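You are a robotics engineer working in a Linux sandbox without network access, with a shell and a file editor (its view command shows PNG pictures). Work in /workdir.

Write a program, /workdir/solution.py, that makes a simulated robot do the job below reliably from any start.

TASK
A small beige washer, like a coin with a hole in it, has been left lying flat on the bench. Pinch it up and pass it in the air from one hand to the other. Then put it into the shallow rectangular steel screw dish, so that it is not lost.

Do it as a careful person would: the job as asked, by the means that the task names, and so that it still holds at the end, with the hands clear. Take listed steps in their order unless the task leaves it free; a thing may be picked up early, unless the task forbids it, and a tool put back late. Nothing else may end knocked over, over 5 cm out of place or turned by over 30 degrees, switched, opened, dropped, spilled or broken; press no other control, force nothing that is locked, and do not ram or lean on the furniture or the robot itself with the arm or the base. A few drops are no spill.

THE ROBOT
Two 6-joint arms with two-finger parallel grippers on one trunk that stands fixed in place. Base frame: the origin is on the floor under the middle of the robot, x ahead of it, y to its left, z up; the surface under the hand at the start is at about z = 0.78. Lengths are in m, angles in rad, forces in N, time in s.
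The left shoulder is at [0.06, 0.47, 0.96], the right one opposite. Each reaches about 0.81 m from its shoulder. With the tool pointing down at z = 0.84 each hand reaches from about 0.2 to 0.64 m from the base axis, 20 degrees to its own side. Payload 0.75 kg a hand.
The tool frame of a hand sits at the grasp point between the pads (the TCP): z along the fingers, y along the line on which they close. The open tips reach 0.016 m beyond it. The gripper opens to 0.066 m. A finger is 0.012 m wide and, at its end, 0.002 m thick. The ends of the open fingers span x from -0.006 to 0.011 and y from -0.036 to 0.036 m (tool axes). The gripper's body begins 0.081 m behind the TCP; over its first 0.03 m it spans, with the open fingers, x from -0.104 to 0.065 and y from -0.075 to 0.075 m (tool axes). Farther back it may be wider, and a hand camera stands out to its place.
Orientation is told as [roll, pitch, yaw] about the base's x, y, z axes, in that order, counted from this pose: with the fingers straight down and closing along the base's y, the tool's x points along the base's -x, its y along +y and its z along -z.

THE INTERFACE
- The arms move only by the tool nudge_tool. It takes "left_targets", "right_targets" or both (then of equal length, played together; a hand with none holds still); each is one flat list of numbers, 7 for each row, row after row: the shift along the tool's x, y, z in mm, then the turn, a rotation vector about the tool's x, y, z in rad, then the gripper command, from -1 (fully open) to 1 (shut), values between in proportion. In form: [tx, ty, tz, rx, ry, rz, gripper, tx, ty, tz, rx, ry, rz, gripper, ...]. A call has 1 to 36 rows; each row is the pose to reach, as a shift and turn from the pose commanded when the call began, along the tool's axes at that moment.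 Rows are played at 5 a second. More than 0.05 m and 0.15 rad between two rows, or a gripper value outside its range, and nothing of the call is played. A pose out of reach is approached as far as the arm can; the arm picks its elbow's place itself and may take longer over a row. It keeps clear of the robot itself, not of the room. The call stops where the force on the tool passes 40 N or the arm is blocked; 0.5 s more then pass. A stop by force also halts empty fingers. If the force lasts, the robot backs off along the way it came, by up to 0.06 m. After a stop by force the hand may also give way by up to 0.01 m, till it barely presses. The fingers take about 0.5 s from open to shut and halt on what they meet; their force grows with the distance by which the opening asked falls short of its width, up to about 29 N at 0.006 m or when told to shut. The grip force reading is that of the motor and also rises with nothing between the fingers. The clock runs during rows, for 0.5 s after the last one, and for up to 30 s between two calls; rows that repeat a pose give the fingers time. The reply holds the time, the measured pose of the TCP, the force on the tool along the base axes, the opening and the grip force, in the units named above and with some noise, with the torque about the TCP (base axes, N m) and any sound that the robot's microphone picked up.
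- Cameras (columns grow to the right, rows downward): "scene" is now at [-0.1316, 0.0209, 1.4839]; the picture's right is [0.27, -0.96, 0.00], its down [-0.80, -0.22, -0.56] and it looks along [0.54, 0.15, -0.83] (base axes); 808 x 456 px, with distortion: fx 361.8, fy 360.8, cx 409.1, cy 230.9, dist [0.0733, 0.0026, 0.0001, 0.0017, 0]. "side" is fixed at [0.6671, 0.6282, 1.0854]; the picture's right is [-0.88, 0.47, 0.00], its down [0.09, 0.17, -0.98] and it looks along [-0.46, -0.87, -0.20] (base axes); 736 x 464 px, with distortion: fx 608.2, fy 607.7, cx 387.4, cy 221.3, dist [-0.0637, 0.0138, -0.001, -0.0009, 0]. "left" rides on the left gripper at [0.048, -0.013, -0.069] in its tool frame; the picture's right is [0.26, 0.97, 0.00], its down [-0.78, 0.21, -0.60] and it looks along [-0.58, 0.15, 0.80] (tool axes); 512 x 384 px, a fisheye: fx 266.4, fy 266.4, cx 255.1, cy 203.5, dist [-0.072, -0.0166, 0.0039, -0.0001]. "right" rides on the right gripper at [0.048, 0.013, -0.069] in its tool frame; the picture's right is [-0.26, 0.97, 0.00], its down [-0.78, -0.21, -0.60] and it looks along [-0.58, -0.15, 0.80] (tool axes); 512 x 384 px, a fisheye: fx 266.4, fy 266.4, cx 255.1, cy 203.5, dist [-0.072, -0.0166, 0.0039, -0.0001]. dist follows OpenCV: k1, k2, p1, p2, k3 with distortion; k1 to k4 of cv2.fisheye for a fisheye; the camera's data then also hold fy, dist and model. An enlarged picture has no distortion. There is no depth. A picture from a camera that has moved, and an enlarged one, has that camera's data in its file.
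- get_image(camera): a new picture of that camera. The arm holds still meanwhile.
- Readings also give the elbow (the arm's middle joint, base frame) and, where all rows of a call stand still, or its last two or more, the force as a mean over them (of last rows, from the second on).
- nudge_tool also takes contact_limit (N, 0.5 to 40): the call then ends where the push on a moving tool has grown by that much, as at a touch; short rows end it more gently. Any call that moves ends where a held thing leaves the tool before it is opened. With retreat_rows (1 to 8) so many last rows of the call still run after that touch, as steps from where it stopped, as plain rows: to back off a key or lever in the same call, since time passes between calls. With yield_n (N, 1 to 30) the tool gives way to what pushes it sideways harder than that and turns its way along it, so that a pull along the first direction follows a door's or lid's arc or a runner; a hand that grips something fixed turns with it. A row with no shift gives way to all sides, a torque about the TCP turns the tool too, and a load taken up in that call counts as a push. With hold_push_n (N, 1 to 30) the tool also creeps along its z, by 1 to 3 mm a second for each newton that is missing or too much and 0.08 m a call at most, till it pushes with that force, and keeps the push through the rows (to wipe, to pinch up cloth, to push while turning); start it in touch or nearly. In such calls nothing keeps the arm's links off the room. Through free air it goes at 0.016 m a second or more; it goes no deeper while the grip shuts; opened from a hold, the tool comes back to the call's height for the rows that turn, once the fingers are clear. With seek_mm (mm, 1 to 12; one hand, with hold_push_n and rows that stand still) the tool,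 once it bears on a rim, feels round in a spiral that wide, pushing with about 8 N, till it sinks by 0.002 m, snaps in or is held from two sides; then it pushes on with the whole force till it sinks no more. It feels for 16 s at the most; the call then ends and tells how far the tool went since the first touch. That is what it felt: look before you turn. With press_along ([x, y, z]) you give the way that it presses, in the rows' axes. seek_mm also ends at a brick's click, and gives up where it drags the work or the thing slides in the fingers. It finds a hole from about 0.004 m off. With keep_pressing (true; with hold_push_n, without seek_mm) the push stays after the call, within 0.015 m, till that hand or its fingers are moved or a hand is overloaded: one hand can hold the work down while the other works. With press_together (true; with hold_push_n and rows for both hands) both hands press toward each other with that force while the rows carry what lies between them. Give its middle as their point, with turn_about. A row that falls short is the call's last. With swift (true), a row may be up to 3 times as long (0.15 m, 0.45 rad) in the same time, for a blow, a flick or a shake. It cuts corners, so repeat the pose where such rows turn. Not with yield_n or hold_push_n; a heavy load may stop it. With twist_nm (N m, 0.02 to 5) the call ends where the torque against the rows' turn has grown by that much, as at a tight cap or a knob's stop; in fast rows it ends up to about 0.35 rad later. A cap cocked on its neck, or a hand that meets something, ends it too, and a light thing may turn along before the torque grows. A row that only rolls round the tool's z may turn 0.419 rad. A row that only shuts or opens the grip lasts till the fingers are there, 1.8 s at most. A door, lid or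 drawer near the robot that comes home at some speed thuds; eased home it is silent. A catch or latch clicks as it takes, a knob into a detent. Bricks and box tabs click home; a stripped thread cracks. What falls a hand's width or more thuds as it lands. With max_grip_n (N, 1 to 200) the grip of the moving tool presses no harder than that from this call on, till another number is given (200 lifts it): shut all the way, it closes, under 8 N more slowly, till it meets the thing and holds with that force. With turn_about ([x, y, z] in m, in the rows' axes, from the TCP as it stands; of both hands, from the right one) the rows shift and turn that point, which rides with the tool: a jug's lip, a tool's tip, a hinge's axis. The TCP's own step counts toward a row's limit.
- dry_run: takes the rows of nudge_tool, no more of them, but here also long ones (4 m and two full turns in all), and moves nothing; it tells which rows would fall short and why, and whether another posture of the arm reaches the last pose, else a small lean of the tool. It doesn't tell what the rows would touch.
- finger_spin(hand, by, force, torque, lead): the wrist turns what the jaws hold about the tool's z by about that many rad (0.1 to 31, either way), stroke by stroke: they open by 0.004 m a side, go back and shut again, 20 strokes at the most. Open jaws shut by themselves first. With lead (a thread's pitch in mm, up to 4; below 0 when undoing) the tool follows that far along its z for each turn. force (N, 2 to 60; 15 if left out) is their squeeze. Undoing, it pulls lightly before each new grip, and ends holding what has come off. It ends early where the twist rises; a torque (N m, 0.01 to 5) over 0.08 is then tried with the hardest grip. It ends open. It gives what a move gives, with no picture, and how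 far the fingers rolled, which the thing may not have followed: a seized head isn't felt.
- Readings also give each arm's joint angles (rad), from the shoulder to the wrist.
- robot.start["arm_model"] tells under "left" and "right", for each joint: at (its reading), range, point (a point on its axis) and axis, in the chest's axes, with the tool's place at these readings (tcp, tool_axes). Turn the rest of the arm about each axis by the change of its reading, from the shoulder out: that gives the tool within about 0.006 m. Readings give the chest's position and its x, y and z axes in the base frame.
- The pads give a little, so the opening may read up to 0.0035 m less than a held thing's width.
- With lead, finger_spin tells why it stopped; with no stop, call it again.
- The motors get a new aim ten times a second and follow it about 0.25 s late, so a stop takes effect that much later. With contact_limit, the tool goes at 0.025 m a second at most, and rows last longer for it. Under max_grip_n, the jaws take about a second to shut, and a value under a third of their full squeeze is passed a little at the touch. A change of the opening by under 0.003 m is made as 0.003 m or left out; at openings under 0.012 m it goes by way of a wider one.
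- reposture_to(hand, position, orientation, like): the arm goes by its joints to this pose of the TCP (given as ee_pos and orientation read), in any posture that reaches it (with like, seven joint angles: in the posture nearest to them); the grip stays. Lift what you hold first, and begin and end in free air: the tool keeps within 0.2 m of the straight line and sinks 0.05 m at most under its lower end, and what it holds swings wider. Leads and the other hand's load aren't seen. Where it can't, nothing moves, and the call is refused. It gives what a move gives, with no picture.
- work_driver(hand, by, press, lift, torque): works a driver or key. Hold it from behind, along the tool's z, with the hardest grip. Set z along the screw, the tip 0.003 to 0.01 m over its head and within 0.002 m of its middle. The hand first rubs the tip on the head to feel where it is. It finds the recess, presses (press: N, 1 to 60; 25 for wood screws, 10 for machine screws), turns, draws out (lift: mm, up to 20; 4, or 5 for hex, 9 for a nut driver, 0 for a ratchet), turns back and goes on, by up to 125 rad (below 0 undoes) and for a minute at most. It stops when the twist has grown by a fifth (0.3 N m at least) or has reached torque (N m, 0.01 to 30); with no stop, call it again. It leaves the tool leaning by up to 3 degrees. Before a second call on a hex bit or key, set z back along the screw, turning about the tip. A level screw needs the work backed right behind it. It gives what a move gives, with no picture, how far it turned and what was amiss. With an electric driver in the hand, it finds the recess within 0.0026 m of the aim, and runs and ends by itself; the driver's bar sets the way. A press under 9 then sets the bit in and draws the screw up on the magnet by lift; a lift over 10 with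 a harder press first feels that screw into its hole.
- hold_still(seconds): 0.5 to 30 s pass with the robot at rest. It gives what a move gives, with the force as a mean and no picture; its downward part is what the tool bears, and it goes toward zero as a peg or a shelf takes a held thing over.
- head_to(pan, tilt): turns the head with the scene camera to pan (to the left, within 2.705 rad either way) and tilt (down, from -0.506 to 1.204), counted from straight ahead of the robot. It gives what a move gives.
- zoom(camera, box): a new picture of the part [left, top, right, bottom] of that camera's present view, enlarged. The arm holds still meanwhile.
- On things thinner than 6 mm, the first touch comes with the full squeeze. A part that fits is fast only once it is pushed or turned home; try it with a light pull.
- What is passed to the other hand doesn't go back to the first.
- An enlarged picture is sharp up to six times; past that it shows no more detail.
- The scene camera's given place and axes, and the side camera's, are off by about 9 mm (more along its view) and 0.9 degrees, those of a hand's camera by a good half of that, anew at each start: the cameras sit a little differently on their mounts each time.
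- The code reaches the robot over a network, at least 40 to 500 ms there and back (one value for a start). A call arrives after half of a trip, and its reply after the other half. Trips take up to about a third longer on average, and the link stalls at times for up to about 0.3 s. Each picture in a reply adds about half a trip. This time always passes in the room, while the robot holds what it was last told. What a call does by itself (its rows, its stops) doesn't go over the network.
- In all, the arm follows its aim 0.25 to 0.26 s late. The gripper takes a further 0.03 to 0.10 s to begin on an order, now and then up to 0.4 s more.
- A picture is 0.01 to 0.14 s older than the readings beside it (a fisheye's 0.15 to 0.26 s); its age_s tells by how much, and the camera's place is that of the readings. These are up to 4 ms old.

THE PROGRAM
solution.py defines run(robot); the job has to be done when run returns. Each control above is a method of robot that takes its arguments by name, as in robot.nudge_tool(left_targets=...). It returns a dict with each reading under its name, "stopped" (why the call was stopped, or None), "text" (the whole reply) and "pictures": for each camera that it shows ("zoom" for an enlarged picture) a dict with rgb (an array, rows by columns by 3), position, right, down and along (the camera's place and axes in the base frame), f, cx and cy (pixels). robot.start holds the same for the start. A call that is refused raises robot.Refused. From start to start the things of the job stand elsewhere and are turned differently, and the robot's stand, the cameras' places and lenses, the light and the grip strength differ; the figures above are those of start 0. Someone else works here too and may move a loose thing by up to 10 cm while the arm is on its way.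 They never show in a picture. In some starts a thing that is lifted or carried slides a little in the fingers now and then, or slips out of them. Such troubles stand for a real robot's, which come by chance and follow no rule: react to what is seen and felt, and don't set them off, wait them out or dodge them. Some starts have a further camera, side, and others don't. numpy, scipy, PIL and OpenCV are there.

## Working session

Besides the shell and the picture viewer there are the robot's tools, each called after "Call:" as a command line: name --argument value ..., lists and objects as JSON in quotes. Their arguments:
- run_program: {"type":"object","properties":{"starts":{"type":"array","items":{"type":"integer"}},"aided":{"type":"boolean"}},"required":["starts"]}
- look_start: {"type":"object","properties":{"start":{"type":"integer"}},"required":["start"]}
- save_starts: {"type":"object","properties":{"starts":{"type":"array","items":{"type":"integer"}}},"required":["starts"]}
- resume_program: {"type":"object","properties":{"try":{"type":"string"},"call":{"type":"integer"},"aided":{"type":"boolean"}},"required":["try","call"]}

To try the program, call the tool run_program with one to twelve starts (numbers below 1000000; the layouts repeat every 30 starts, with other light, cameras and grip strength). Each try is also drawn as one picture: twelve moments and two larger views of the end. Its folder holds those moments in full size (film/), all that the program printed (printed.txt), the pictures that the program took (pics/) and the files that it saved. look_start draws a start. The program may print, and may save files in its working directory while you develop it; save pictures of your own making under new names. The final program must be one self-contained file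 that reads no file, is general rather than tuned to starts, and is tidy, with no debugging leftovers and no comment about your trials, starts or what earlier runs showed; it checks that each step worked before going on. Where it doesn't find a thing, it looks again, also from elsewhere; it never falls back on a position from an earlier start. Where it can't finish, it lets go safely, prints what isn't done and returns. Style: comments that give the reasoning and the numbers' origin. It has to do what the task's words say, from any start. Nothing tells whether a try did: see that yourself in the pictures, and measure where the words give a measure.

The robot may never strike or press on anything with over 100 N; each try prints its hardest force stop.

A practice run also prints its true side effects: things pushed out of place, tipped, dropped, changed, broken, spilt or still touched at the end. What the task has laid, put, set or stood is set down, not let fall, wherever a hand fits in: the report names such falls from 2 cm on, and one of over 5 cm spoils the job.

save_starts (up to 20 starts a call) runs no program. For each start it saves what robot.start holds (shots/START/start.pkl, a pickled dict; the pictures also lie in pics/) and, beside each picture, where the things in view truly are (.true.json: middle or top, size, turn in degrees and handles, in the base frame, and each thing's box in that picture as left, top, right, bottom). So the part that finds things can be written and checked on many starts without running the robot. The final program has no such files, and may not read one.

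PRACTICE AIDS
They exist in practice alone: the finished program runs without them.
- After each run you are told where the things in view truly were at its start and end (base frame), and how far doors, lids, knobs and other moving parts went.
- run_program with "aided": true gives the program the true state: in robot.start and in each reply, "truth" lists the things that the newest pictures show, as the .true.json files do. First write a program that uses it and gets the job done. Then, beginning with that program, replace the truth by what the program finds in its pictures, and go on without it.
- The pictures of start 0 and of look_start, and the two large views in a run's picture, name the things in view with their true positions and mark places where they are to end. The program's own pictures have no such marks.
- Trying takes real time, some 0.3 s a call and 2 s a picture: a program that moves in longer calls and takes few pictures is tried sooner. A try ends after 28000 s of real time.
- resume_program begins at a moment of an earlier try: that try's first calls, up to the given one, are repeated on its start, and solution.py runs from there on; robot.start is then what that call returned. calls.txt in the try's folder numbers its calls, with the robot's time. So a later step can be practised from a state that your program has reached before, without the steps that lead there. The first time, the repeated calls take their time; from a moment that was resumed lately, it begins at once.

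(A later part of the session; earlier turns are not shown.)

```bash
cd /workdir; sed -n 1,420p src/70_job.py
```

```text
# --------------------------------------------------------------------------
# The job
# --------------------------------------------------------------------------

class Job:
    """Each step checks its result and raises Setback if it's wrong; `run` then goes on from what is so."""

    ATTEMPTS = 10
    MOST_HANDICAP = 7.0   # with more, a hand is within about 20 mm of the end of its reach at the dish

    def __init__(self, robot):
        self.robot = robot
        readings = dict(robot.start)
        left, right = self.hands = [Hand(robot, readings, name) for name in SIDE]
        left.partner, right.partner = right, left
        self.obstacles = self.dish = self.first_overview = None
        self.washer = None    # where it lies: the middle of its underside
        self.holed = True     # whether the face toward its hand shows the hole; None if it isn't flat
        self.held = None      # in the holding hand's tool frame: that face's middle and normal
        self.taker = None     # the hand that it has been passed to
        self.laid = False     # whether that hand has let go of it on the dish's floor
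        self.misses = []      # failed tries to pick or lay it: the place and the hand's yaw
        self.meetings = []    # where the hands have tried to meet since it was picked up

    def holder(self):
        return next((hand for hand in self.hands if hand.holds_washer()), None)

    def travel(self, hand, goal, pace=25 * MM):
        travel(hand, goal, self.obstacles, pace)

    def park(self, hand):
        """Takes a hand up and aside, out of the head's view and the other hand's way."""
        goal = hand.posture(np.array([0.25, 0.3 * SIDE[hand.name], 1.1]), FINGERS_DOWN)
        if self.obstacles is None:   # nothing is known yet, so it rises first
            hand.move(hand.within_limits(lifted(hand.joints(), 0.2)), goal, pace=40 * MM)
        elif np.abs(goal - hand.joints()).max() > 0.1:
            self.travel(hand, goal, pace=40 * MM)

    def clearing(self):
        """The freest spot of the bench just before the dish, and near the middle, where both hands reach."""
        spots = np.array([[self.dish.middle[0] - before, y, BENCH_Z]
                          for before, y in product((0.08, 0.09, 0.1), np.arange(-0.08, 0.09, 0.02))])
        low, tall = self.obstacles.gaps(spots)
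        room = np.min([low, self.dish.outside(spots), 0.3 * tall], 0)   # no hand gets close to a tall thing
        return spots[np.argmax(room - 0.2 * np.abs(spots[:, 1]))]

    def calibrate(self, hand):
        """Measures a hand camera's mount, over different parts of the bench till that works."""
        for x, y in ((0.35, 0.06), (0.33, -0.02), (0.29, 0.12), (0.39, 0.12)):
            if hand.mount is None:
                self.travel(hand, hand.posture(np.array([x, y * SIDE[hand.name], 0.99]), FINGERS_DOWN), 40 * MM)
                hand.measure_mount()
        if hand.mount is None:
            raise Setback(f"the {hand.name} camera doesn't make out its fingertips")

    # ---- Finding things ----

    def head_view(self):
        """The part of the bench that's in reach, enlarged: about 1 mm a pixel."""
        self.robot.head_to(pan=0.0, tilt=0.95)
        whole = View(self.robot.get_image(camera="scene")["pictures"]["scene"])
        corners = np.array([[1, 1, 0], [1, -1, 0], [-0.8, 0.9, 0], [-0.8, -0.9, 0]]) * np.r_[SEARCH_HALF_SIZE, 0]
        return View(zoom(self.robot, "scene", whole, SEARCH_MIDDLE + corners))

    def hand_views(self):
        """Views of the bench from the hands, which see behind what hides a thing from the head."""
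        for hand in self.hands:
            for x, y in ((0.44, 0.03), (0.5, 0.2), (0.3, 0.16)):
                spot = np.array([x, y * SIDE[hand.name], BENCH_Z + 30 * MM])
                reach = choose_reach(hand, spot, self.obstacles)[1]
                with suppress(Setback):
                    self.calibrate(hand)
                    self.travel(hand, reach and reach.posture(hand, spot, FIRST_LOOK), 40 * MM)
                    yield hand.look()
            self.park(hand)

    def failed_yaws(self, place):
        return [yaw for spot, yaw in self.misses if np.linalg.norm((spot - place)[:2]) < 15 * MM]

    def survey(self):
        """Finds the dish, the washer and the obstacles, with empty hands."""
        for hand in self.hands:
            self.park(hand)
        overview = self.head_view()
        case('survey')  #dbg
        self.first_overview = self.first_overview or overview
        # Stains and loops of lead score up to 0.65 and a lying washer over 0.8. If something
        # new is there that doesn't look like one, the washer has fallen and stands on its rim.
        washers = [(0.78, place, None) for strength, place in newcomers(self.first_overview, overview) if strength > 6]
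        dishes = []
        for view in chain([overview], self.hand_views()):
            dishes.append(find_dish(view, SEARCH_MIDDLE + DISH_HEIGHT * UP, 0.26))
            washers += washer_candidates(view)
            self.dish = max(dishes, key=lambda dish: dish.match)
            # A place counts less for each miss there.
            scores = [score * 0.85 ** len(self.failed_yaws(place)) for score, place, _ in washers]
            score, (_, self.washer, self.holed) = max(scores), washers[np.argmax(scores)]
            dbg('survey', sorted(washers, key=lambda w: -w[0])[:3], self.dish.match, self.dish.middle * 1e3, np.degrees(self.dish.angle))  #dbg
            self.obstacles = Obstacles(overview, self.dish, self.washer)
            if self.dish.match > 0.55 and score > 0.75:
                break
        if self.dish.match < 0.45 or score < 0.5:
            raise Setback(f"the {'washer' if score < 0.5 else 'dish'} isn't to be seen")

    def sight_washer(self, hand, doubt):
        """Measures the lying washer from a hand. Its face is level, which shows the hand's true tilt."""
        found = hand.measure_washer(self.washer + WASHER_THICKNESS * UP, UP, doubt, self.holed)
        if found is None:
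            raise Setback("the washer is no longer where it was")
        position, axes = hand.pose()
        righting = turn_between(found[1], UP)
        skew = hand.skew @ axes.T @ righting @ axes
        if np.linalg.norm(rotvec_of(skew)) > np.radians(12):   # twice what the readings may be off by
            raise Setback("the washer doesn't lie flat")
        hand.skew = skew
        self.washer = position + righting @ (found[0] - position) - WASHER_THICKNESS * UP

    def sight_dish(self, hand):
        """Finds the dish from a hand that is high enough to see all of it."""
        view = hand.look()
        case('dish', view.position, view.axes, self.dish.middle, self.dish.angle)  #dbg
        dish = find_dish(view, np.r_[self.dish.middle[:2], BENCH_Z + DISH_HEIGHT], 0.14, 24 * MM)
        dbg('dish', dish.match, dish.middle * 1e3, np.degrees(dish.angle))  #dbg
        if dish.match < 0.47:
            self.relocate_dish(hand)
            raise Setback("the hand didn't see the dish where it was")
        shift, self.dish = np.linalg.norm((dish.middle - self.dish.middle)[:2]), dish
        if shift > 35 * MM:   # more than the head's estimate may be out
            raise Setback("the dish has been moved")

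    def confirm_dish(self, hand):
        """Makes sure, from lower down, that no one has moved the dish, and refines its place and height."""
        view = hand.look()
        case('dish2', view.position, view.axes, self.dish.middle, self.dish.angle)  #dbg
        middles = self.dish.middle + np.arange(-8, 9, 4)[:, None] * MM * UP
        same = match_dish(view, middles, 9 * MM, self.dish.angle + np.radians(np.arange(-6, 7, 2)))
        best = find_dish(view, self.dish.middle, 0.12)
        dbg('dish2', same.match, (same.middle - self.dish.middle) * 1e3, best.match, (best.middle - self.dish.middle) * 1e3)  #dbg
        if same.match < max(0.28, 0.85 * best.match):
            raise Setback("the dish has been moved")
        self.dish = same

    def relocate_dish(self, hand):
        """Finds the dish with the head again, once this hand is out of its view."""
        self.park(hand)
        dish = find_dish(self.head_view(), SEARCH_MIDDLE + DISH_HEIGHT * UP, 0.26)
        if dish.match > 0.55:
            self.dish = dish

    # ---- Picking up ----

    def handicap(self, hand):
        """How much harder the dish is to reach for the other hand than for this one."""
        other, own = (min(choose_reach(each, self.dish.floor, self.obstacles)[0], 2 * TOUCHING)
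                      for each in (hand.partner, hand))
        return other - own

    def choose_picker(self):
        """The hand that picks, and how. Before the pass, the other one should have the easier way to the dish."""
        failed = self.failed_yaws(self.washer)
        if self.taker:
            cost, reach = choose_reach(self.taker, self.washer, self.obstacles, failed)
            if cost < 3 * TOUCHING:
                return self.taker, reach
        choices = []
        for hand in self.hands:
            cost, reach = choose_reach(hand, self.washer, self.obstacles, failed)
            if cost < 4 * TOUCHING:
                handicap = self.handicap(hand)
                choices.append((cost + handicap / 8 + TOUCHING * (handicap > self.MOST_HANDICAP), hand, reach))
        dbg('plans', [(c, h.name, r and np.degrees([r.yaw, r.lean])) for c, h, r in choices])  #dbg
        if not choices:
            raise Setback("no hand can get at the washer")
        return min(choices, key=lambda choice: choice[0])[1:]

    def pick_up(self):
        seen_at, yaw = self.washer, np.nan
        try:
            hand, reach = self.choose_picker()
            yaw = reach.yaw
            self.calibrate(hand.partner)
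            self.park(hand.partner)
            self.calibrate(hand)
            hand.skew = np.eye(3)
            if self.holed is None:
                self.tip_over(hand, reach)
                raise Setback("the washer stood on its rim, and has been pushed over")
            self.approach(hand, reach)
            self.land(hand, reach)
            self.pinch(hand)
        except Setback:
            self.misses.append((seen_at, yaw))
            raise

    def tip_over(self, hand, reach):
        """Pushes a standing washer flat with the back of an opening finger, which meets its top first."""
        def sight(doubt):
            middle = self.washer + WASHER_RADIUS * UP
            view = hand.look_closely(middle, WASHER_RADIUS + 6 * MM + doubt)
            case('standing', view.position, view.axes, middle, doubt)  #dbg
            found = find_standing(view, middle, doubt)
            if found is None:
                raise Setback("the washer isn't seen standing on its rim")
            self.washer = found[0] - WASHER_RADIUS * UP
            return found[1]

        seen_at = self.washer
        hand.set_opening(3 * MM)
        self.travel(hand, reach.posture(hand, self.washer, FIRST_LOOK))
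        axis = sight(45 * MM)
        # The fingers close along its axis, and come down on the freer side with 7 mm to spare.
        yaws = np.arctan2(axis[1], axis[0]) + np.radians([65, 90, 115, 245, 270, 295])
        _, reach, aside = min(((*choose_reach(hand, seen_at + aside, self.obstacles, yaws=yaws), aside)
                               for aside in (19 * MM * axis, -19 * MM * axis)), key=lambda choice: choice[0])
        self.travel(hand, reach and reach.posture(hand, self.washer + aside, 70 * MM))
        sight(20 * MM)
        hand.move(lifted(reach.posture(hand, self.washer + aside), 0.06))
        sight(10 * MM)
        hand.move(lifted(reach.posture(hand, self.washer + aside), 0.04))
        self.touch_down(hand)
        dbg('beside', (hand.pose()[0] + hand.pose()[1] @ reach.foot - self.washer) @ frame(UP, aside) * 1e3)  #dbg
        for width in (16, 28, 40):
            hand.set_opening(width * MM)

    def approach(self, hand, reach):
        """Comes down in three stages, each from a closer look, to about 20 mm above the washer."""
        hand.set_opening(PICKING_OPENING)
        self.travel(hand, reach.posture(hand, self.washer, FIRST_LOOK))
        self.sight_washer(hand, 45 * MM)
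        hand.move(reach.posture(hand, self.washer, 55 * MM))
        self.sight_washer(hand, 10 * MM)
        hand.move(lifted(reach.posture(hand, self.washer), 0.035))
        self.sight_washer(hand, 8 * MM)

    def land(self, hand, reach):
        """Sets the fingertips on the bench on either side of the washer."""
        for _ in range(5):
            # The last stretch is the shoulder's alone; the wrist makes up for what that would miss.
            for _ in range(4):
                landing = hand.steered(reach.foot, self.washer, [SHOULDER, ROLL, PITCH])
                off = [joint for joint in (ROLL, PITCH) if abs(landing - hand.joints())[joint] > 0.004]
                if not off:
                    break
                hand.trim(landing, off)
            # Aiming 6 mm below the bench presses the tips on it with a few newtons.
            hand.move(lifted(landing, -0.011), joints=[SHOULDER], pace=6 * MM, touching=True)
            self.sight_washer(hand, 5 * MM)
            position, axes = hand.pose()
            miss = (self.washer - position - axes @ reach.foot) @ frame(UP, axes[:, 0])
            dbg('landed miss', miss * 1e3, 'roll', np.degrees(axes[2, 1]), 'z', self.washer[2], 'lean', np.degrees(reach.lean))  #dbg
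            # Within these bounds both pads meet the rim at its widest, over half of its thickness.
            if np.all(np.abs(miss) < [reach.slack, 3.5 * MM, 1.8 * MM]):
                return
            hand.lift(0.03)
            self.sight_washer(hand, 6 * MM)
        raise Setback("the fingertips didn't come down beside the washer")

    def pinch(self, hand):
        position, axes = hand.pose()
        # The fingers centre it between them.
        self.held = (self.washer + WASHER_THICKNESS * UP - position) @ axes * [1, 0, 1], UP @ axes
        self.laid, self.meetings = False, []
        hand.shut()
        if not hand.holds_washer():
            hand.set_opening(PICKING_OPENING)
            raise Setback("the fingers shut on nothing, or on more than the washer")
        hand.rise(60 * MM)
        dbg('lifted', hand.opening)  #dbg
        self.check_hold(hand)

    def check_hold(self, hand):
        """Makes sure that the washer is in the fingers, and measures where, in case it slid."""
        if not hand.holds_washer():
            raise Setback(f"the washer isn't in the {hand.name} hand")
        self.held = hand.measure_held(*self.held, self.holed) or self.held

    # ---- Passing ----

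    def pass_over(self, giver, taker):
        clearing = self.clearing()
        posture, axes, meeting = choose_meeting(giver, taker, *self.held, clearing, self.obstacles, self.meetings)
        self.meetings.append(meeting)
        self.park(taker)
        way = way_down(giver, posture, clearing + 65 * MM * UP, self.obstacles)[::-1]
        self.travel(giver, way[0])
        giver.move(*way)
        self.check_hold(giver)
        position, giver_axes = giver.pose()
        normal = -giver_axes @ self.held[1]
        face = position + giver_axes @ self.held[0] + WASHER_THICKNESS * normal
        taker.skew = np.eye(3)
        taker.set_opening(TAKING_OPENING)
        face, normal = self.sight_offer(taker, face, normal, axes)
        try:
            held = self.take(taker, *self.line_up(taker, face, normal))
        except Setback:
            self.withdraw(taker)
            raise
        self.taker, self.held, self.holed = taker, held, not self.holed
        self.withdraw(giver)
        taker.move(*way_down(taker, taker.joints(), clearing + FIRST_LOOK * UP, self.obstacles))
        self.check_hold(taker)

    def sight_offer(self, taker, face, normal, axes):
        """Finds the washer's free face from the stand-off; a finger may hide it, so from several places."""
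        for aside in ([15, 0, 0], [35, 0, 0], [15, 25, 0], [15, -25, 0], [-10, 0, 0]):
            self.travel(taker, taker.posture(face - axes @ (TIP + np.array(aside) * MM + [0, 0, STAND_OFF]), axes))
            found = taker.measure_washer(face, normal, 50 * MM, not self.holed)
            if found:
                return found
        raise Setback("the taking hand doesn't see the washer")

    def line_up(self, taker, face, normal):
        """Brings the open fingers round the offered washer. Returns where that is."""
        def sight(doubt):
            found = taker.measure_washer(face, normal, doubt, not self.holed)
            if found is None:
                raise Setback("the taking hand has lost sight of the washer")
            return found

        for back in (50 * MM, 28 * MM, 12 * MM, -TAKING_DEPTH):
            axes = frame(-normal, taker.pose()[1][:, 0])
            taker.move(taker.posture(face - axes @ (TIP + [0, 0, back]), axes), pace=12 * MM)
            face, normal = sight(0.2 * back + 7 * MM)
        # For the last millimetres the waist sets the depth and the wrist the rest.
        point, joints = TIP - [0, 0, TAKING_DEPTH], [WAIST, ROLL, PITCH]
        levers = taker.forward(taker.joints(), point)[2][:3].T
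        for _ in range(7):
            position, axes = taker.pose()
            miss = (face - position) @ axes - point
            dbg('meeting miss', miss * 1e3)  #dbg
            # The soft joints give by this much without a strain on the grip.
            if np.all(np.abs(miss) < np.array([1.4, 1.8, 2.2]) * MM):
                return face, normal
            if np.linalg.norm(miss) > 10 * MM:   # a finger would soon touch the washer
                break
            goal = taker.steered(point, face, joints)
            off = np.abs(goal - taker.joints()) * np.linalg.norm(levers, axis=1) > 0.8 * MM
            taker.trim(goal, np.nonzero(off)[0], np.copysign(1, levers @ axes[:, 2]))   # run-ups from outside
            face, normal = sight(5 * MM)
        raise Setback("the hands didn't line up")

    def take(self, taker, face, normal):
        """Shuts the taking hand and checks its hold. Returns where the washer is in its tool frame."""
        position, axes = taker.pose()
        held = (face - position) @ axes * [1, 0, 1], normal @ axes
        with suppress(Setback):   # what counts is whether it has the washer afterwards
            taker.shut()
        dbg('taken', taker.opening, taker.partner.opening)  #dbg
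        if not taker.holds_washer():
            raise Setback("the taking hand didn't get hold of the washer")
        held = taker.measure_held(*held, not self.holed) or held
        # The pads have to cover the rim's whole thickness, or the other hand keeps it.
        aside, _, depth = TIP - held[0]
        if taker.partner.holds_washer() and (depth < WASHER_THICKNESS + MM or abs(aside) > TIP_HALF_WIDTH - MM):
            raise Setback("the taking hand has the washer too near to its fingers' edge")
        return held

    def withdraw(self, hand):
        """Opens a hand at the meeting, draws it back along its fingers and parks it."""
        position, axes = hand.pose()
        joints = [WAIST, SHOULDER, ELBOW]
        goal = hand.steered(TIP, position + axes @ (TIP - [0, 0, STAND_OFF]), joints)
        for _ in range(2):   # a stop, as when the washer slips, mustn't leave the fingers interlocked
            with suppress(Setback):
                hand.set_opening(TAKING_OPENING)
                hand.move(goal, joints=joints, pace=12 * MM)
                break
        self.park(hand)

    # ---- Putting down ----

    def put_down(self, hand):
        """Lays the washer in the middle of the dish, or in its near part if that's a long reach."""
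        for offset in (np.zeros(3), self.dish.toward(hand.pivots[SHOULDER])):
            cost, reach = choose_reach(hand, self.dish.floor + offset, self.obstacles, self.failed_yaws(self.dish.floor))
            if cost < 0.8 * TOUCHING:
                break
        if reach is None:
            raise Setback("the dish is out of reach")
        self.misses.append((self.dish.floor, reach.yaw))
        self.travel(hand, reach.posture(hand, self.dish.floor + offset, FIRST_LOOK))
        self.sight_dish(hand)
        self.check_hold(hand)
        # 0.05 rad up, the fingertips are about 15 mm above the rim.
        spot = self.dish.floor + offset
        hand.move(reach.posture(hand, spot, 60 * MM), lifted(reach.posture(hand, spot), 0.05))
        self.confirm_dish(hand)
        self.touch_down(hand)
        self.confirm_dish(hand)
        position, axes = hand.pose()
        foot = position + axes @ reach.foot
        dbg('down at', (foot - self.dish.floor) * 1e3, self.dish.outside(foot) * 1e3)  #dbg
        if self.dish.outside(foot) > -18 * MM or not hand.holds_washer():
            raise Setback("the washer didn't come down well inside the dish")
        self.laid = True
        hand.set_opening(26 * MM)   # just clear of the washer, and of the rim
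        hand.lift(0.1)
        self.confirm_dish(hand)
        found = hand.measure_washer(foot + WASHER_THICKNESS * UP, UP, 20 * MM, self.holed)
        dbg('in dish', found and ((found[0] - self.dish.floor) * 1e3, self.dish.outside(found[0]) * 1e3))  #dbg
        if found is None or not self.in_dish(found[0]):
            raise Setback("the washer isn't seen in the dish")

    def in_dish(self, washer):
        return self.dish.outside(washer) < -WASHER_RADIUS

    def touch_down(self, hand):
        """Lowers the fingertips in steps of about 8 mm till something bears them."""
        goal = hand.joints()
        for _ in range(14):
            goal = lifted(goal, -0.014)
            hand.move(goal, joints=[SHOULDER], pace=6 * MM, touching=True)
            excess = goal[SHOULDER] - hand.joints()[SHOULDER]
            if excess > 0.016:   # more than friction explains
                hand.play([lifted(hand.aim, excess)])   # so that they rest there without pressing
                return
        raise Setback("the fingertips met nothing on their way down")
```

```bash
cd /workdir; sed -n 420,480p src/70_job.py; cat src/50_hand.py
```

```text
    def put_back(self, hand):
        spot = self.clearing()
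        reach = choose_reach(hand, spot, self.obstacles)[1]
        self.park(hand.partner)
        self.travel(hand, reach and reach.posture(hand, spot, 60 * MM))
        self.touch_down(hand)
        hand.set_opening(PICKING_OPENING)

    # ---- The whole ----

    def attempt(self):
        """Does what is left of the job."""
        for hand in self.hands:
            if not hand.aim_known:
                hand.retake_aim()
        if self.holder() is None:
            self.survey()
            if self.laid and self.in_dish(self.washer):
                return
            self.pick_up()
        holder = self.holder()
        if holder is not self.taker:
            # From the clearing either hand can pick it up, and with a fresh grip.
            if len(self.meetings) >= 3 or self.handicap(holder) > self.MOST_HANDICAP:
                self.put_back(holder)
                raise Setback("the washer was set down in the clearing, to be picked up anew")
            self.pass_over(holder, holder.partner)
        self.park(self.taker.partner)
        self.put_down(self.taker)
        self.park(self.taker)

    def give_up(self):
        """Sets the washer down, if it's held, and takes the hands clear."""
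        with suppress(Setback):
            if self.holder():
                self.put_back(self.holder())
        for hand in self.hands:
            with suppress(Setback):
                self.park(hand)

    def run(self):
        for _ in range(self.ATTEMPTS):
            try:
                self.attempt()
            except (Setback, self.robot.Refused) as setback:
                print(f"Setback: {setback}.")
                dbg('SETBACK', setback)  #dbg
            else:
                print("Done: the washer was passed from hand to hand and lies in the dish.")
                return
        self.give_up()
        print("Not done: the washer", "was passed, but isn't known to lie in the dish." if self.taker
              else "wasn't passed from hand to hand.")


def run(robot):
    Job(robot).run()

# --------------------------------------------------------------------------
# One arm with its fingers and camera
# --------------------------------------------------------------------------

WAIST, SHOULDER, ELBOW, ROLL, PITCH, SPIN = range(6)


def lifted(q, angle):
    """A posture raised from the shoulder: about 6 mm for each 0.01 rad, and always within reach."""
    return None if q is None else q - angle * np.eye(6)[SHOULDER]


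def zoom(robot, camera, view, points):
    """An enlarged picture of the part of a view that holds these points."""
    pixels = view.project(np.asarray(points))
    box = np.clip(np.r_[pixels.min(0), pixels.max(0)], 0, np.tile(view.size, 2)).astype(int)
    if min(box[2:] - box[:2]) < 16:
        raise Setback("what was to be looked at is out of the camera's view")
    return robot.zoom(camera=camera, box=box.tolist())["pictures"]["zoom"]


def square_about(view, point, half_size):
    """Corners of a square round a point, facing the camera."""
    corners = np.array([[1, 1, 0], [1, -1, 0], [-1, 1, 0], [-1, -1, 0]]) * half_size
    return point + corners @ frame(point - view.position, view.axes[:, 0]).T


class Hand:
    """Moves one arm joint by joint, since that is where its friction sits."""

    TURNING = [0, 1, 3, 4, 5, 6]   # of the seven angles read, the third is fixed
    # Where each joint comes to rest, less its aim, after turning down and after turning up
    # (rad, measured). The shoulder's 45 mrad are 25 mm at the tool.
    LAG = np.array([[3, 33, 11, 6, 7, 4], [-3, -12, -4, -6, -7, -4]]) * 1e-3

    def __init__(self, robot, readings, name):
        self.robot, self.readings, self.name = robot, readings, name
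        model = robot.start["arm_model"][name]
        chest = np.array(robot.start["chest axes"]).T
        origin = np.array(robot.start["chest position"])
        self.zero = np.array(model["at"])[self.TURNING]
        self.limits = np.array(model["range"])[self.TURNING].T
        self.pivots = np.array(model["point"])[self.TURNING] @ chest.T + origin
        self.hinges = unit(np.array(model["axis"])[self.TURNING] @ chest.T)
        tool = chest @ np.array(model["tool_axes"]).T
        self.tcp, self.tool = chest @ model["tcp"] + origin, frame(tool[:, 2], tool[:, 0])
        self.wrist = (self.pivots[PITCH] - self.tcp) @ self.tool
        self.body = body_points(name)
        self.aim = self.zero.copy()
        self.partner = None
        self.aim_known = True
        self.lag = self.LAG.copy()
        self.grip = -1.0
        self.skew = np.eye(3)   # the tool's true axes in those that are read
        self.mount = None       # the camera's place and axes in the tool frame, once measured

    # ---- Kinematics ----

    def forward(self, q, point=(0, 0, 0)):
        """A point of the tool, the tool's axes and their Jacobian, and the joints' places."""
        R, shift, hinges, pivots = np.eye(3), np.zeros(3), [], []
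        for hinge, pivot, angle in zip(self.hinges, self.pivots, q - self.zero):
            hinges.append(R @ hinge)
            pivots.append(R @ pivot + shift)
            R = R @ turn(hinge * angle)
            shift = pivots[-1] - R @ pivot
        axes = R @ self.tool
        place = R @ self.tcp + shift + axes @ point
        return place, axes, np.vstack([np.cross(hinges, place - pivots).T, np.transpose(hinges)]), pivots

    def solve(self, position, axes, q):
        """Joint angles near q at which the tool is read in this pose; None if there are none."""
        wrist = position + axes @ self.wrist
        for _ in range(60):
            place, now, jacobian, _ = self.forward(q, self.wrist)
            error = np.r_[wrist - place, rotvec_of(axes @ now.T)]
            if np.abs(error).max() < 1e-6:
                return q
            q = q + np.clip(np.linalg.solve(jacobian.T @ jacobian + 1e-6 * np.eye(6), jacobian.T @ error), -0.4, 0.4)
        return None

    def posture(self, position, axes):
        """Joint angles for a true tool pose; None if out of reach.

        The wrist always bends the same way, so no move passes through its straight position,
        where the robot would choose the joint angles differently.
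        """
        q = self.solve(position, axes @ self.skew.T, self.zero)
        if q is None:
            return None
        if np.sin(q[PITCH]) < 0:
            q = q * [1, 1, 1, 1, -1, 1] + np.array([0, 0, 0, 1, 0, 1]) * np.pi
        q = (q + np.pi) % (2 * np.pi) - np.pi
        return q if self.leeway(q) > 0.05 and q[PITCH] > 0.2 else None

    def leeway(self, q):
        return min(np.min(q - self.limits[0]), np.min(self.limits[1] - q))

    def within_limits(self, q):
        return np.clip(q, self.limits[0] + 0.04, self.limits[1] - 0.04)

    def stretch(self, position, axes):
        """The wrist's distance from the shoulder; the straight arm spans 0.606 m."""
        return np.linalg.norm(position + axes @ self.wrist - self.pivots[SHOULDER], axis=-1)

    # ---- Readings ----

    @property
    def opening(self):
        return self.readings[self.name + "_opening"]

    def tip_height(self):
        return self.forward(self.joints(), TIP)[0][2] - BENCH_Z

    def read_pose(self):
        orientation = Rotation.from_euler("xyz", self.readings[self.name + "_orientation"])
        return np.array(self.readings[self.name + "_ee_pos"]), orientation.as_matrix() @ FINGERS_DOWN

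    def pose(self):
        position, axes = self.read_pose()
        return position, axes @ self.skew

    def joints(self):
        """The joint angles; they are read in steps of 1.5 mrad, so the TCP's reading refines them."""
        q = np.array(self.readings[self.name + "_joint angles"])[self.TURNING]
        place, _, jacobian, _ = self.forward(q)
        return q + np.linalg.pinv(jacobian[:3], 0.02) @ (self.read_pose()[0] - place)

    # ---- Moving ----

    def play(self, corners, pace=25 * MM, pause=1):
        """Takes the joints' aim along straight stretches through these corners."""
        aims = [self.aim]
        for corner in corners:
            start = aims[-1]
            motion = np.abs([self.forward(q)[2] @ (corner - start) for q in (start, (start + corner) / 2, corner)])
            # A row may be 50 mm and 0.15 rad long.
            steps = int(max(np.linalg.norm(motion[:, :3], axis=1).max() / pace,
                            np.linalg.norm(motion[:, 3:], axis=1).max() / 0.12)) + 1
            aims += list(np.linspace(start, corner, steps + 1)[1:])
        aims = aims[1:] + aims[-1:] * pause
        for first in range(0, len(aims), 36):
            position, axes = self.forward(self.aim)[:2]
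            rows = [np.r_[(p - position) @ axes / MM, rotvec_of(axes.T @ R), self.grip]
                    for p, R, _, _ in map(self.forward, aims[first:first + 36])]
            reply = self.robot.nudge_tool(**{self.name + "_targets": np.ravel(rows).tolist()})
            self.readings.update(reply)
            self.aim = aims[first + len(rows) - 1]
            if reply["stopped"] or np.abs(self.joints() - self.aim).max() > 0.15:
                dbg('STOP', reply['stopped'], self.joints() - self.aim)  #dbg
                # At a stop the robot drops the aims of both arms for what it measures.
                for hand in (self, self.partner) if reply["stopped"] else (self,):
                    hand.aim, hand.aim_known = hand.joints(), False
                raise Setback(f"the {self.name} arm didn't finish its move ({reply['stopped'] or 'it fell short'})")
            if "out of reach" in reply["text"]:
                # A tool that bears on something and is turned over 0.05 rad off its aim counts as
                # out of reach: the robot keeps the aim's position and takes over the measured axes.
                aim = self.solve(self.forward(self.aim)[0], self.read_pose()[1], self.aim)
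                dbg('SHORT', reply['text'][reply['text'].find('out of reach'):][:170], aim - self.aim)  #dbg
                self.aim = self.joints() if aim is None else aim

    def retake_aim(self):
        """Rows count from the last aim. Where that is in doubt, a move to a given pose sets it anew."""
        aim = self.within_limits(lifted(self.joints(), 0.06))
        position, axes = self.forward(aim)[:2]
        orientation = Rotation.from_matrix(axes @ FINGERS_DOWN).as_euler("xyz")
        with suppress(self.robot.Refused):
            self.readings.update(self.robot.reposture_to(
                hand=self.name, position=position.tolist(), orientation=orientation.tolist(),
                like=np.insert(aim, 2, 0.0).tolist()))
            self.aim, self.aim_known = aim, True
        dbg('retake', self.name, self.aim_known, (self.joints() - aim) * 1e3)  #dbg

    def move(self, *postures, joints=range(6), pace=25 * MM, touching=False):
        """Takes joints through these postures, aiming past each by their lag. The others keep their aim."""
        at, corners = self.joints(), [self.aim]
        for goal in postures:
            if goal is None:
                raise Setback(f"the {self.name} arm can't reach where it has to go")
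            moving = np.isin(range(6), joints) & (np.abs(goal - at) > 0.002)
            way = (goal > at).astype(int), range(6)
            # The slack is taken up first, so that all joints set off together.
            corners += [np.where(moving, q - self.lag[way], corners[-1]) for q in (at, goal)]
            slid, at = moving & (np.abs(goal - at) > 0.012), np.where(moving, goal, at)
        self.play(corners[1:], pace)
        if not touching:   # the lag changes with the posture; a joint that slid tells its present one
            seen = np.clip(self.joints() - self.aim, self.LAG[way] - 0.015, self.LAG[way] + 0.015)
            self.lag[way] += 0.7 * slid * (seen - self.lag[way])
        dbg('  move', self.name, 'err mrad', (self.joints() - goal) * 1e3 * moving, 'tip', (self.forward(self.joints(), TIP)[0] - self.forward(goal, TIP)[0]) * 1e3, 'F', self.readings[self.name + '_wrist_force'])  #dbg

    def trim(self, goal, joints, senses=1.0):
        """A small correction. A joint at rest sticks and then jumps by 10 mrad, so it takes a run-up."""
        self.move(goal - 0.022 * senses, goal, joints=joints)

    def lift(self, angle):
        self.move(self.within_limits(lifted(self.joints(), angle)), joints=[SHOULDER], pace=12 * MM)

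    def rise(self, height):
        """Leaves the bench from the shoulder, then goes straight up, as that alone would swing the hand outward."""
        position, axes = self.pose()
        goal = self.posture(position + height * UP, axes)
        if goal is None:
            self.lift(height / 0.6)
        else:
            self.move(lifted(self.joints(), 0.025), goal, pace=12 * MM)

    def steered(self, point, target, joints):
        """The posture in which a tool point is at the target, by turning three joints only."""
        q = self.joints()
        for _ in range(3):
            place, _, jacobian, _ = self.forward(q, self.skew @ point)
            q[joints] += np.clip(np.linalg.solve(jacobian[:3, joints], target - place), -0.2, 0.2)
        return self.within_limits(q)

    def set_opening(self, width):
        self.grip = 1 - 2 * width / FULL_OPENING
        self.play([], pause=3)

    def shut(self):
        """Shuts in steps, as the first pad to touch would knock the washer over at full speed."""
        for width in (28, 22, 18, 0):
            self.set_opening(width * MM)

    def holds_washer(self):
        """Shut on the washer alone, the opening reads its width less the pads' give of up to 3.5 mm."""
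        return self.grip == 1 and 0 < 2 * WASHER_RADIUS - self.opening < 4 * MM

    # ---- Looking ----

    def measure_mount(self):
        """Finds the camera's true place from the fingertips, twice over. They need a light background."""
        nominal = camera_mount(self.name)
        whole, mounts = View(self.robot.start["pictures"][self.name], *nominal), []
        for opening in (TAKING_OPENING, PICKING_OPENING):
            self.set_opening(opening)
            picture = zoom(self.robot, self.name, whole, square_about(whole, TIP, opening / 2 + 25 * MM))
            mounts.append(locate_camera(View(picture, *nominal), self.opening))
            dbg(' mount', self.name, mounts[-1] and ((mounts[-1][0] - nominal[0]) @ nominal[1] * 1e3, (TIP - mounts[-1][0]) @ mounts[-1][1] * 1e3))  #dbg
            if mounts[-1] is None:
                return
        tips = [(TIP - place) @ axes for place, axes in mounts]
        if np.linalg.norm(tips[0] - tips[1]) < 2 * MM:
            self.mount = mounts[1][0] + mounts[1][1] @ (tips[1] - tips[0]) / 2, mounts[1][1]

    def camera(self):
        """The camera's place and axes in the base frame, such that it sees the fingertips truly."""
        (position, axes), (place, facing) = self.pose(), self.mount
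        return position + axes @ place, axes @ facing

    def look(self):
        return View(self.robot.get_image(camera=self.name)["pictures"][self.name], *self.camera())

    def look_closely(self, point, half_size):
        whole = View(self.robot.start["pictures"][self.name], *self.camera())
        return View(zoom(self.robot, self.name, whole, square_about(whole, point, half_size)), *self.camera())

    def measure_washer(self, centre, normal, doubt, holed):
        """Centre and normal of the washer's face, if it is within `doubt` of where it's expected."""
        view = self.look_closely(centre, WASHER_RADIUS + 3 * MM + doubt)
        case('washer', view.position, view.axes, centre, [normal], doubt, holed)  #dbg
        found = find_washer(view, centre, [normal], doubt, holed)
        dbg('   seen', found and ((found[0] - self.pose()[0]) @ self.pose()[1] * 1e3, np.degrees(found[1] @ self.pose()[1]), (found[0] - centre) * 1e3), DEBUG.get('n'))  #dbg
        return found

    def measure_held(self, centre, normal, holed):
        """The same in the tool frame, for a washer in the fingers; it may have tipped between the pads."""
        position, axes = self.pose()
        view = self.look_closely(position + axes @ centre, WASHER_RADIUS + 10 * MM).placed(*self.mount)
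        normals = [turn([0, tipped, 0]) @ normal for tipped in np.radians([0, 14, -14, 28, -28, 42, -42])]
        case('washer', view.position, view.axes, centre, normals, 6 * MM, holed)  #dbg
        found = find_washer(view, centre, normals, 6 * MM, holed)
        dbg('   held', found and ((found[0] - TIP) * 1e3, np.degrees(found[1]), (found[0] - centre) * 1e3), DEBUG.get('n'))  #dbg
        return found
```

```bash
cd /workdir; cat src/60_plan.py; cat src/20_tips.py; cat showstand.py scen2.py dev.py
```

```text
# --------------------------------------------------------------------------
# Choosing postures and ways
# --------------------------------------------------------------------------

TOUCHING = 10.0   # the scale of the costs below


def finger_points(opening):
    """Points on the corners of the fingers, which widen by 18 degrees and thicken by 25."""
    return np.array([TIP + [sx * min(TIP_HALF_WIDTH + 0.33 * back, 25 * MM), sy * (opening / 2 + out), -back]
                     for back in np.array([0, 7, 14, 25, 40, 60, 80]) * MM
                     for out in (0, min(TIP_THICKNESS + 0.45 * back, 25 * MM))
                     for sx in (-1, 0, 1) for sy in (-1, 1)])


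def body_points(name):
    """Points on the rest of the hand: its camera, its rails, the bracket opposite and the wrist."""
    boxes = [((0, 65), (0, -28 * SIDE[name]), (-100, -55)), ((-30, 30), (-75, 75), (-125, -81)),
             ((-104, 0), (-30, 30), (-140, -81)), ((-35, 35), (-35, 35), (-235, -125))]
    return np.concatenate([np.stack(np.meshgrid(*(np.linspace(*span, 4) for span in box)), -1).reshape(-1, 3)
                           for box in boxes]) * MM


def shortfall(value, wanted, scale):
    return (max(wanted - value, 0.0) / scale) ** 2


def hand_points(hand, q, opening):
    """The points of a hand's fingers and of its body, and its forearm's middle line, in a posture."""
    position, axes, _, pivots = hand.forward(q)
    fingers, body = (position + points @ (axes @ hand.skew).T for points in (finger_points(opening), hand.body))
    return fingers, body, np.linspace(pivots[ELBOW], pivots[PITCH], 10)


def crowding(hand, q, opening, obstacles):
    """A cost for how near the arm comes to things; 0 with room to spare, about TOUCHING at a touch.

    The fingertips are steered by sight and need little room. The rest of the arm is
    up to 20 mm from where it is read, and the forearm is 60 mm thick.
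    """
    fingers, body, forearm = hand_points(hand, q, opening)
    (fingers_low, fingers_tall), (body_low, body_tall), (_, forearm_tall) = (
        [gap.min() for gap in obstacles.gaps(points)] for points in (fingers, body, forearm))
    body_tall = min(body_tall, forearm_tall - 30 * MM)
    return (shortfall(fingers_low, 9 * MM, 3 * MM)
            + shortfall(min(body_low, body[:, 2].min() - BENCH_Z), 28 * MM, 8 * MM)
            + shortfall(fingers_tall, 40 * MM, 13 * MM) + shortfall(body_tall, 45 * MM, 13 * MM)
            + shortfall(min(fingers_tall, body_tall), 5 * MM, 0.8 * MM))   # what is tall could topple


class Reach:
    """A way to hold the hand down at the bench: turned by yaw, leaning about the closing line."""

    def __init__(self, yaw, lean):
        self.yaw, self.lean = yaw, lean
        self.axes = turn(yaw * UP) @ FINGERS_DOWN @ turn([0, lean, 0])
        # A leaning finger stands on a corner. Counted inward from that, its pad comes within
        # 1.2 mm of the bench, and so covers half of the washer's rim, between these bounds.
        slopes = np.tan([np.radians(72) - abs(lean), max(abs(lean), 0.01)])
        bounds = np.minimum(1.2 * MM / slopes, 2 * TIP_HALF_WIDTH) * [-1, 1]
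        self.slack = min(np.ptp(bounds) / 2 - 0.3 * MM, 2.2 * MM)
        # The point of the tool that is to stand on the bench, under the washer's middle.
        side = -1.0 if lean > 0 else 1.0
        self.foot = TIP + [side * TIP_HALF_WIDTH, 0, 0] - side * bounds.mean() * turn([0, -lean, 0])[:, 0]

    def position(self, spot, back=0.0):
        """The TCP's place with the foot on the spot, or drawn back from it along the fingers.

        Drawn back, it also leaves the spot a little to the camera's side, clear of the fingers.
        """
        return spot - self.axes @ (self.foot + [0.15 * back, 0, back])

    def posture(self, hand, spot, back=0.0):
        return hand.posture(self.position(spot, back), self.axes)


def choose_reach(hand, spot, obstacles, failed=(), yaws=np.radians(np.arange(0, 360, 15))):
    """The easiest Reach to a spot on the bench, and its cost. It avoids the yaws that have failed."""
    best = (np.inf, None)
    leans = sorted(np.radians(np.arange(-40, 31, 5)), key=abs)
    for lean, yaw in product(leans, yaws):
        reach = Reach(yaw, lean)
        # With the camera's side up it sees the washer square-on, and tells its tilt less well.
        cost = (lean / np.radians(12 if lean > 0 else 18)) ** 2 + 2 * sum(np.cos(yaw - other) > 0.9 for other in failed)
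        # Near full stretch the arm is at its softest, and there is no room to correct.
        stretch = max(hand.stretch(reach.position(spot, back), reach.axes) for back in (0, FIRST_LOOK))
        cost += shortfall(-stretch, -0.55, 0.017)
        if cost >= best[0] or stretch > 0.6:
            continue
        postures = [reach.posture(hand, spot, back) for back in (0, FIRST_LOOK)]
        if any(q is None for q in postures):
            continue
        # The first look is reached unseen, so there the room counts threefold.
        for q, weight in zip(postures, (1, 3)):
            cost += weight * crowding(hand, q, PICKING_OPENING, obstacles) + shortfall(hand.leeway(q), 0.4, 0.2)
        # Whatever else lay between the fingertips would be pinched along with the washer.
        between = spot + np.linspace(-0.5, 0.5, 11)[:, None] * PICKING_OPENING * reach.axes[:, 1]
        cost += shortfall(obstacles.gaps(between)[0].min(), 6 * MM, 0.9 * MM) + 0.05 * postures[0][SPIN] ** 2
        if cost < best[0]:
            best = (cost, reach)
    return best


def risk(hand, q, obstacles):
    """The crowding of an arm on its way, where the other hand and the bench count too."""
    own, other = hand_points(hand, q, hand.opening), hand_points(hand.partner, hand.partner.joints(), FULL_OPENING)
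    return (crowding(hand, q, hand.opening, obstacles) + shortfall(own[0][:, 2].min(), BENCH_Z + 50 * MM, 15 * MM)
            + shortfall(cdist(np.concatenate(own), np.concatenate(other)).min(), 60 * MM, 18 * MM))


def travel(hand, goal, obstacles, pace=25 * MM):
    """Moves to a posture, lifted from the shoulder on the way by as little as keeps it clear."""
    if goal is None:
        raise Setback(f"the {hand.name} arm can't reach where it has to go")
    if hand.tip_height() < 50 * MM:
        hand.rise(70 * MM)
    start, ways = hand.joints(), []
    for lift in (0.0, 0.1, 0.2, 0.35, 0.5):
        corners = [start, hand.within_limits(lifted(start, lift)), hand.within_limits(lifted(goal, lift)), goal]
        path = np.concatenate([np.linspace(a, b, int(np.abs(b - a).max() / 0.08) + 2) for a, b in zip(corners, corners[1:])])
        ways.append((max(risk(hand, q, obstacles) for q in path) + lift, corners[1:] if lift else [goal]))
    cost, way = min(ways, key=lambda way: way[0])
    dbg('  travel', hand.name, [round(w[0], 1) for w in ways], 'ends', risk(hand, start, obstacles), risk(hand, goal, obstacles), goal)  #dbg
    if cost > risk(hand, start, obstacles) + 0.7 * TOUCHING:
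        raise Setback(f"there is no clear way for the {hand.name} arm")
    hand.move(*way, pace=pace)


def way_down(hand, q, goal, obstacles):
    """Postures from q toward pointing down with the fingertips at a goal, as far as there is room.

    The washer is carried low and flat wherever it can be: should it slip, it then stays
    where it lands, while one that falls on edge from high up rolls away.
    """
    place, axes = hand.forward(q, TIP)[:2]
    shift, step, way = (goal - place) / 6, turn(rotvec_of(turn_between(axes[:, 2], -UP)) / 6), [q]
    for _ in range(6):
        for tips, turned in ((place + shift, step @ axes), (place, step @ axes), (place + shift, axes)):
            position = tips - turned @ TIP
            q = hand.solve(position, turned, way[-1])
            if (q is not None and hand.leeway(q) > 0.1 and q[PITCH] > 0.3 and hand.stretch(position, turned) < 0.59
                    and risk(hand, q, obstacles) < 0.3 * TOUCHING):
                place, axes = tips, turned
                way.append(q)
                break
    dbg('  way_down', hand.name, len(way), way[-1], place, np.degrees(np.arccos(min(1, -axes[2, 2]))))  #dbg
    return way


def choose_meeting(giver, taker, held, normal, clearing, obstacles, failed):
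    """Where the hands meet: the giver's posture there, the taker's axes, and a name for the choice.

    They meet tip to tip along the washer's axis, their closing lines at right angles, so
    that each has two free sides of the rim. `held` and `normal` tell where the washer is
    in the giver's tool frame. In case it slips, they meet as low as they can, above the clearing.
    """
    toward_taker = np.array([0, -SIDE[giver.name], 0])
    offsets = product((0.0, -0.04, -0.08, -0.12), np.arange(-0.12, 0.21, 0.04), (0.16, 0.19, 0.22, 0.25, 0.28))
    best = (np.inf,)
    for offset, roll in product(offsets, (-1, 1)):
        # Toward the robot the bench ends, so that way counts most.
        cost = (offset[0] / 0.06) ** 2 + (offset[1] / 0.15) ** 2 + 8 * offset[2]
        cost += sum(roll == other_roll and abs(offset[1] - other_y) < 0.1 for other_roll, other_y in failed)
        if cost >= best[0]:
            continue
        # Both cameras look from above, one from either side.
        giver_axes = frame(toward_taker, UP + [roll, 0, 0]) @ frame(-normal, np.eye(3)[0]).T
        taker_axes = frame(-toward_taker, UP - [roll, 0, 0])
        postures = [(hand, hand.posture(clearing + offset - axes @ (point + [0, 0, back]), axes))
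                    for hand, axes, point in ((giver, giver_axes, held), (taker, taker_axes, TIP))
                    for back in (0, STAND_OFF)]
        if any(q is None for _, q in postures):
            continue
        # The wrists need room to turn, and must be bent for their roll to move the fingertips.
        cost += sum(crowding(hand, q, TAKING_OPENING, obstacles) + shortfall(hand.leeway(q), 0.6, 0.2)
                    + shortfall(q[PITCH], 0.7, 0.2) for hand, q in postures)
        if cost < best[0]:
            best = (cost, postures[0][1], taker_axes, (roll, offset[1]))
            DEBUG['meeting'] = (round(cost, 1), clearing + offset - BENCH_Z * UP, roll, [round(hand.stretch(*hand.forward(q)[:2]), 3) for hand, q in postures])  #dbg
    dbg('   meeting', DEBUG.get('meeting'))  #dbg
    if best[0] > 2 * TOUCHING:
        raise Setback("there is no free place for the hands to meet")
    return best[1:]

# --------------------------------------------------------------------------
# Seeing the fingertips
# --------------------------------------------------------------------------

def camera_mount(hand):
    """Place and axes of a hand's camera in its tool frame, as the task sheet gives them."""
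    s = SIDE[hand]
    return (np.array([48.0, -13.0 * s, -69.5]) * MM,
            frame([-0.577, 0.153 * s, 0.802], np.array([0.256 * s, 0.967, 0.0])))


def fingertip_outline(opening):
    """Points on the last 12 mm of the fingers' outline as their camera sees it, with tangents."""
    points, tangents = [], []
    for s in (1, -1):
        far = TIP + [-TIP_HALF_WIDTH, s * opening / 2, 0]
        near = TIP + [TIP_HALF_WIDTH, s * opening / 2, 0]
        outer = near + [0, s * TIP_THICKNESS, 0]
        corners = [far + 12 * MM * np.array([-0.334, s * 0.09, -1]), far, near, outer,
                   outer + 12 * MM * np.array([0.192, s * 0.45, -1])]
        for a, b, count in zip(corners, corners[1:], (12, 10, 2, 12)):
            for t in np.arange(1, count + 1) / (count + 1):
                points.append(a + (b - a) * t)
                tangents.append(s * unit(b - a))
    return np.array(points), np.array(tangents)


def outline_in(view, points, tangents):
    """An outline's pixels, and there its outward normals."""
    pixels = view.project(points)
    along = unit(view.project(points + 0.1 * MM * tangents) - pixels)
    return pixels, np.stack([along[..., 1], -along[..., 0]], -1)


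def locate_camera(view, opening):
    """The camera's true place and axes in the tool frame, from the dark fingertips in its picture.

    view stands at the nominal mount. Returns None unless both fingers' outlines fit.
    """
    points, tangents = fingertip_outline(opening)
    grey = view.smoothed(0.8).mean(-1)
    # Coarse: the mount is off by up to 15 mm across the view and 30 mm along it. Both fingers
    # have to stand out, and one bright edge mustn't outweigh the rest, hence log and clip.
    log = np.log(grey + 10)
    across = np.arange(-15.4, 15.5, 0.7) * MM
    best, shift = -1.0, None
    for depth in np.arange(-30, 30.1, 1.5) * MM:
        shifts = np.stack(np.meshgrid(across, across, [depth]), -1).reshape(-1, 3) @ view.axes.T
        pixels, normals = outline_in(view, points[::2] - shifts[:, None], tangents[::2])
        step = np.clip(sample(log, pixels + 4 * normals) - sample(log, pixels - 4 * normals), -0.5, 0.5)
        score = step.reshape(len(shifts), 2, -1).mean(2).min(1)
        if score.max() > best:
            best, shift = score.max(), shifts[score.argmax()]

    def moved(x):
        return view.placed(view.position + x[:3] * MM, turn(x[3:] * MM) @ view.axes)

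    x = np.r_[shift / MM, 0, 0, 0]
    for reach in (8, 4, 3):
        pixels, normals = outline_in(moved(x), points, tangents)
        offsets = np.arange(-reach, reach + 0.1, 0.25)
        rise = np.gradient(sample(grey, pixels[:, None] + normals[:, None] * offsets[:, None]), axis=1)
        edges = pixels + normals * offsets[rise.argmax(1)][:, None]
        usable = view.shows(edges, reach) & (rise.max(1) > 0.5)

        def misfit(x):
            return np.sum((moved(x).project(points) - edges) * normals, 1) * usable

        # The mount's axes are off by about 9 mrad; edges are good to half a pixel.
        x = least_squares(lambda x: np.r_[misfit(x) / 0.5, x[3:] / 9], x, loss="soft_l1").x
    fitting = (usable & (np.abs(misfit(x)) < 1.2)).reshape(2, -1).mean(1)
    return (moved(x).position, moved(x).axes) if fitting.min() > 0.6 else None

from lib import *
ims=[];lab=[]
for run in sys.argv[1:]:
    L=load(run,'log')
    for n,k,a in load(run,'cases'):
        if k=='standing':
            v=View(picture(L,n),a[0],a[1]); t=time.time(); find_standing(v,a[2],a[3]); t=time.time()-t
            m,ang,s=DEBUG['standing']; im=np.ascontiguousarray(v.picture['rgb'][...,::-1]).copy()
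            t_=np.linspace(0,6.28,30)[:,None]
            for sd,col in((-1,(0,0,255)),(1,(255,0,0))):
                for p in v.project(m+WASHER_RADIUS*(np.cos(t_)*heading(ang+np.pi/2)+np.sin(t_)*UP)+sd*1.5*MM*heading(ang)): cv2.circle(im,tuple(int(x) for x in np.round(np.clip(p,-9,2000))),1,col,-1)
            ims.append(cv2.resize(im,(300,300),interpolation=cv2.INTER_AREA)); lab.append('%s %d %.2f %.1fs'%(run[-4:],n,s,t))
mont(ims,5,'v/a.png',1,lab)

# ---- practice: drop it at the meeting again and again ----
Job.ATTEMPTS = 9
_offer = Job.sight_offer
def sight_offer(self, taker, face, normal, axes):
    self.drops = getattr(self, 'drops', 0) + 1
    if self.drops > 2: return _offer(self, taker, face, normal, axes)
    giver = taker.partner
    self.dropped = face
    giver.set_opening(40 * MM)
    raise Setback('drop %s %s' % (giver.name, np.round(face, 2)))
Job.sight_offer = sight_offer
_survey = Job.survey
def survey(self):
    _survey(self)
    if getattr(self, 'dropped', None) is not None:
        print(' moved', np.round((self.washer - self.dropped)[:2] * 1e3)); self.dropped = None
Job.survey = survey

# ---- development wrapper ----
import pickle, traceback, time
_out = []
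_rob = [None]
def dbg(*a):
    with np.printoptions(precision=3 if any(isinstance(x,(list,tuple)) for x in a) else 2, suppress=True, linewidth=250, legacy='1.25'):
        _out.append('[%d] ' % len(_rob[0].log) + ' '.join('%.4g' % x if isinstance(x, (float, np.floating)) else str(x) for x in a))
_cases = []
def case(kind, *a): _cases.append((len(_rob[0].log), kind, a))
class Logged:
    def __init__(s, r): s.r = r; s.start = r.start; s.Refused = r.Refused; s.log = []
    def __getattr__(s, n):
        def f(**k):
            o = getattr(s.r, n)(**k); s.log.append((n, '', k, o)); return o
        return f
_run = run
def run(robot):
    r = _rob[0] = Logged(robot); t = time.process_time()
    try: _run(r)
    except Exception:
        _out.append(traceback.format_exc()); print(_out[-1][-300:])
    finally:
        dbg('cpu', time.process_time() - t)
        open('dbg.txt', 'w').write('\n'.join(_out) + '\n'); pickle.dump(r.log, open('log.pkl', 'wb')); pickle.dump(_cases, open('cases.pkl', 'wb')); pickle.dump(robot.start, open('start.pkl', 'wb'))
```

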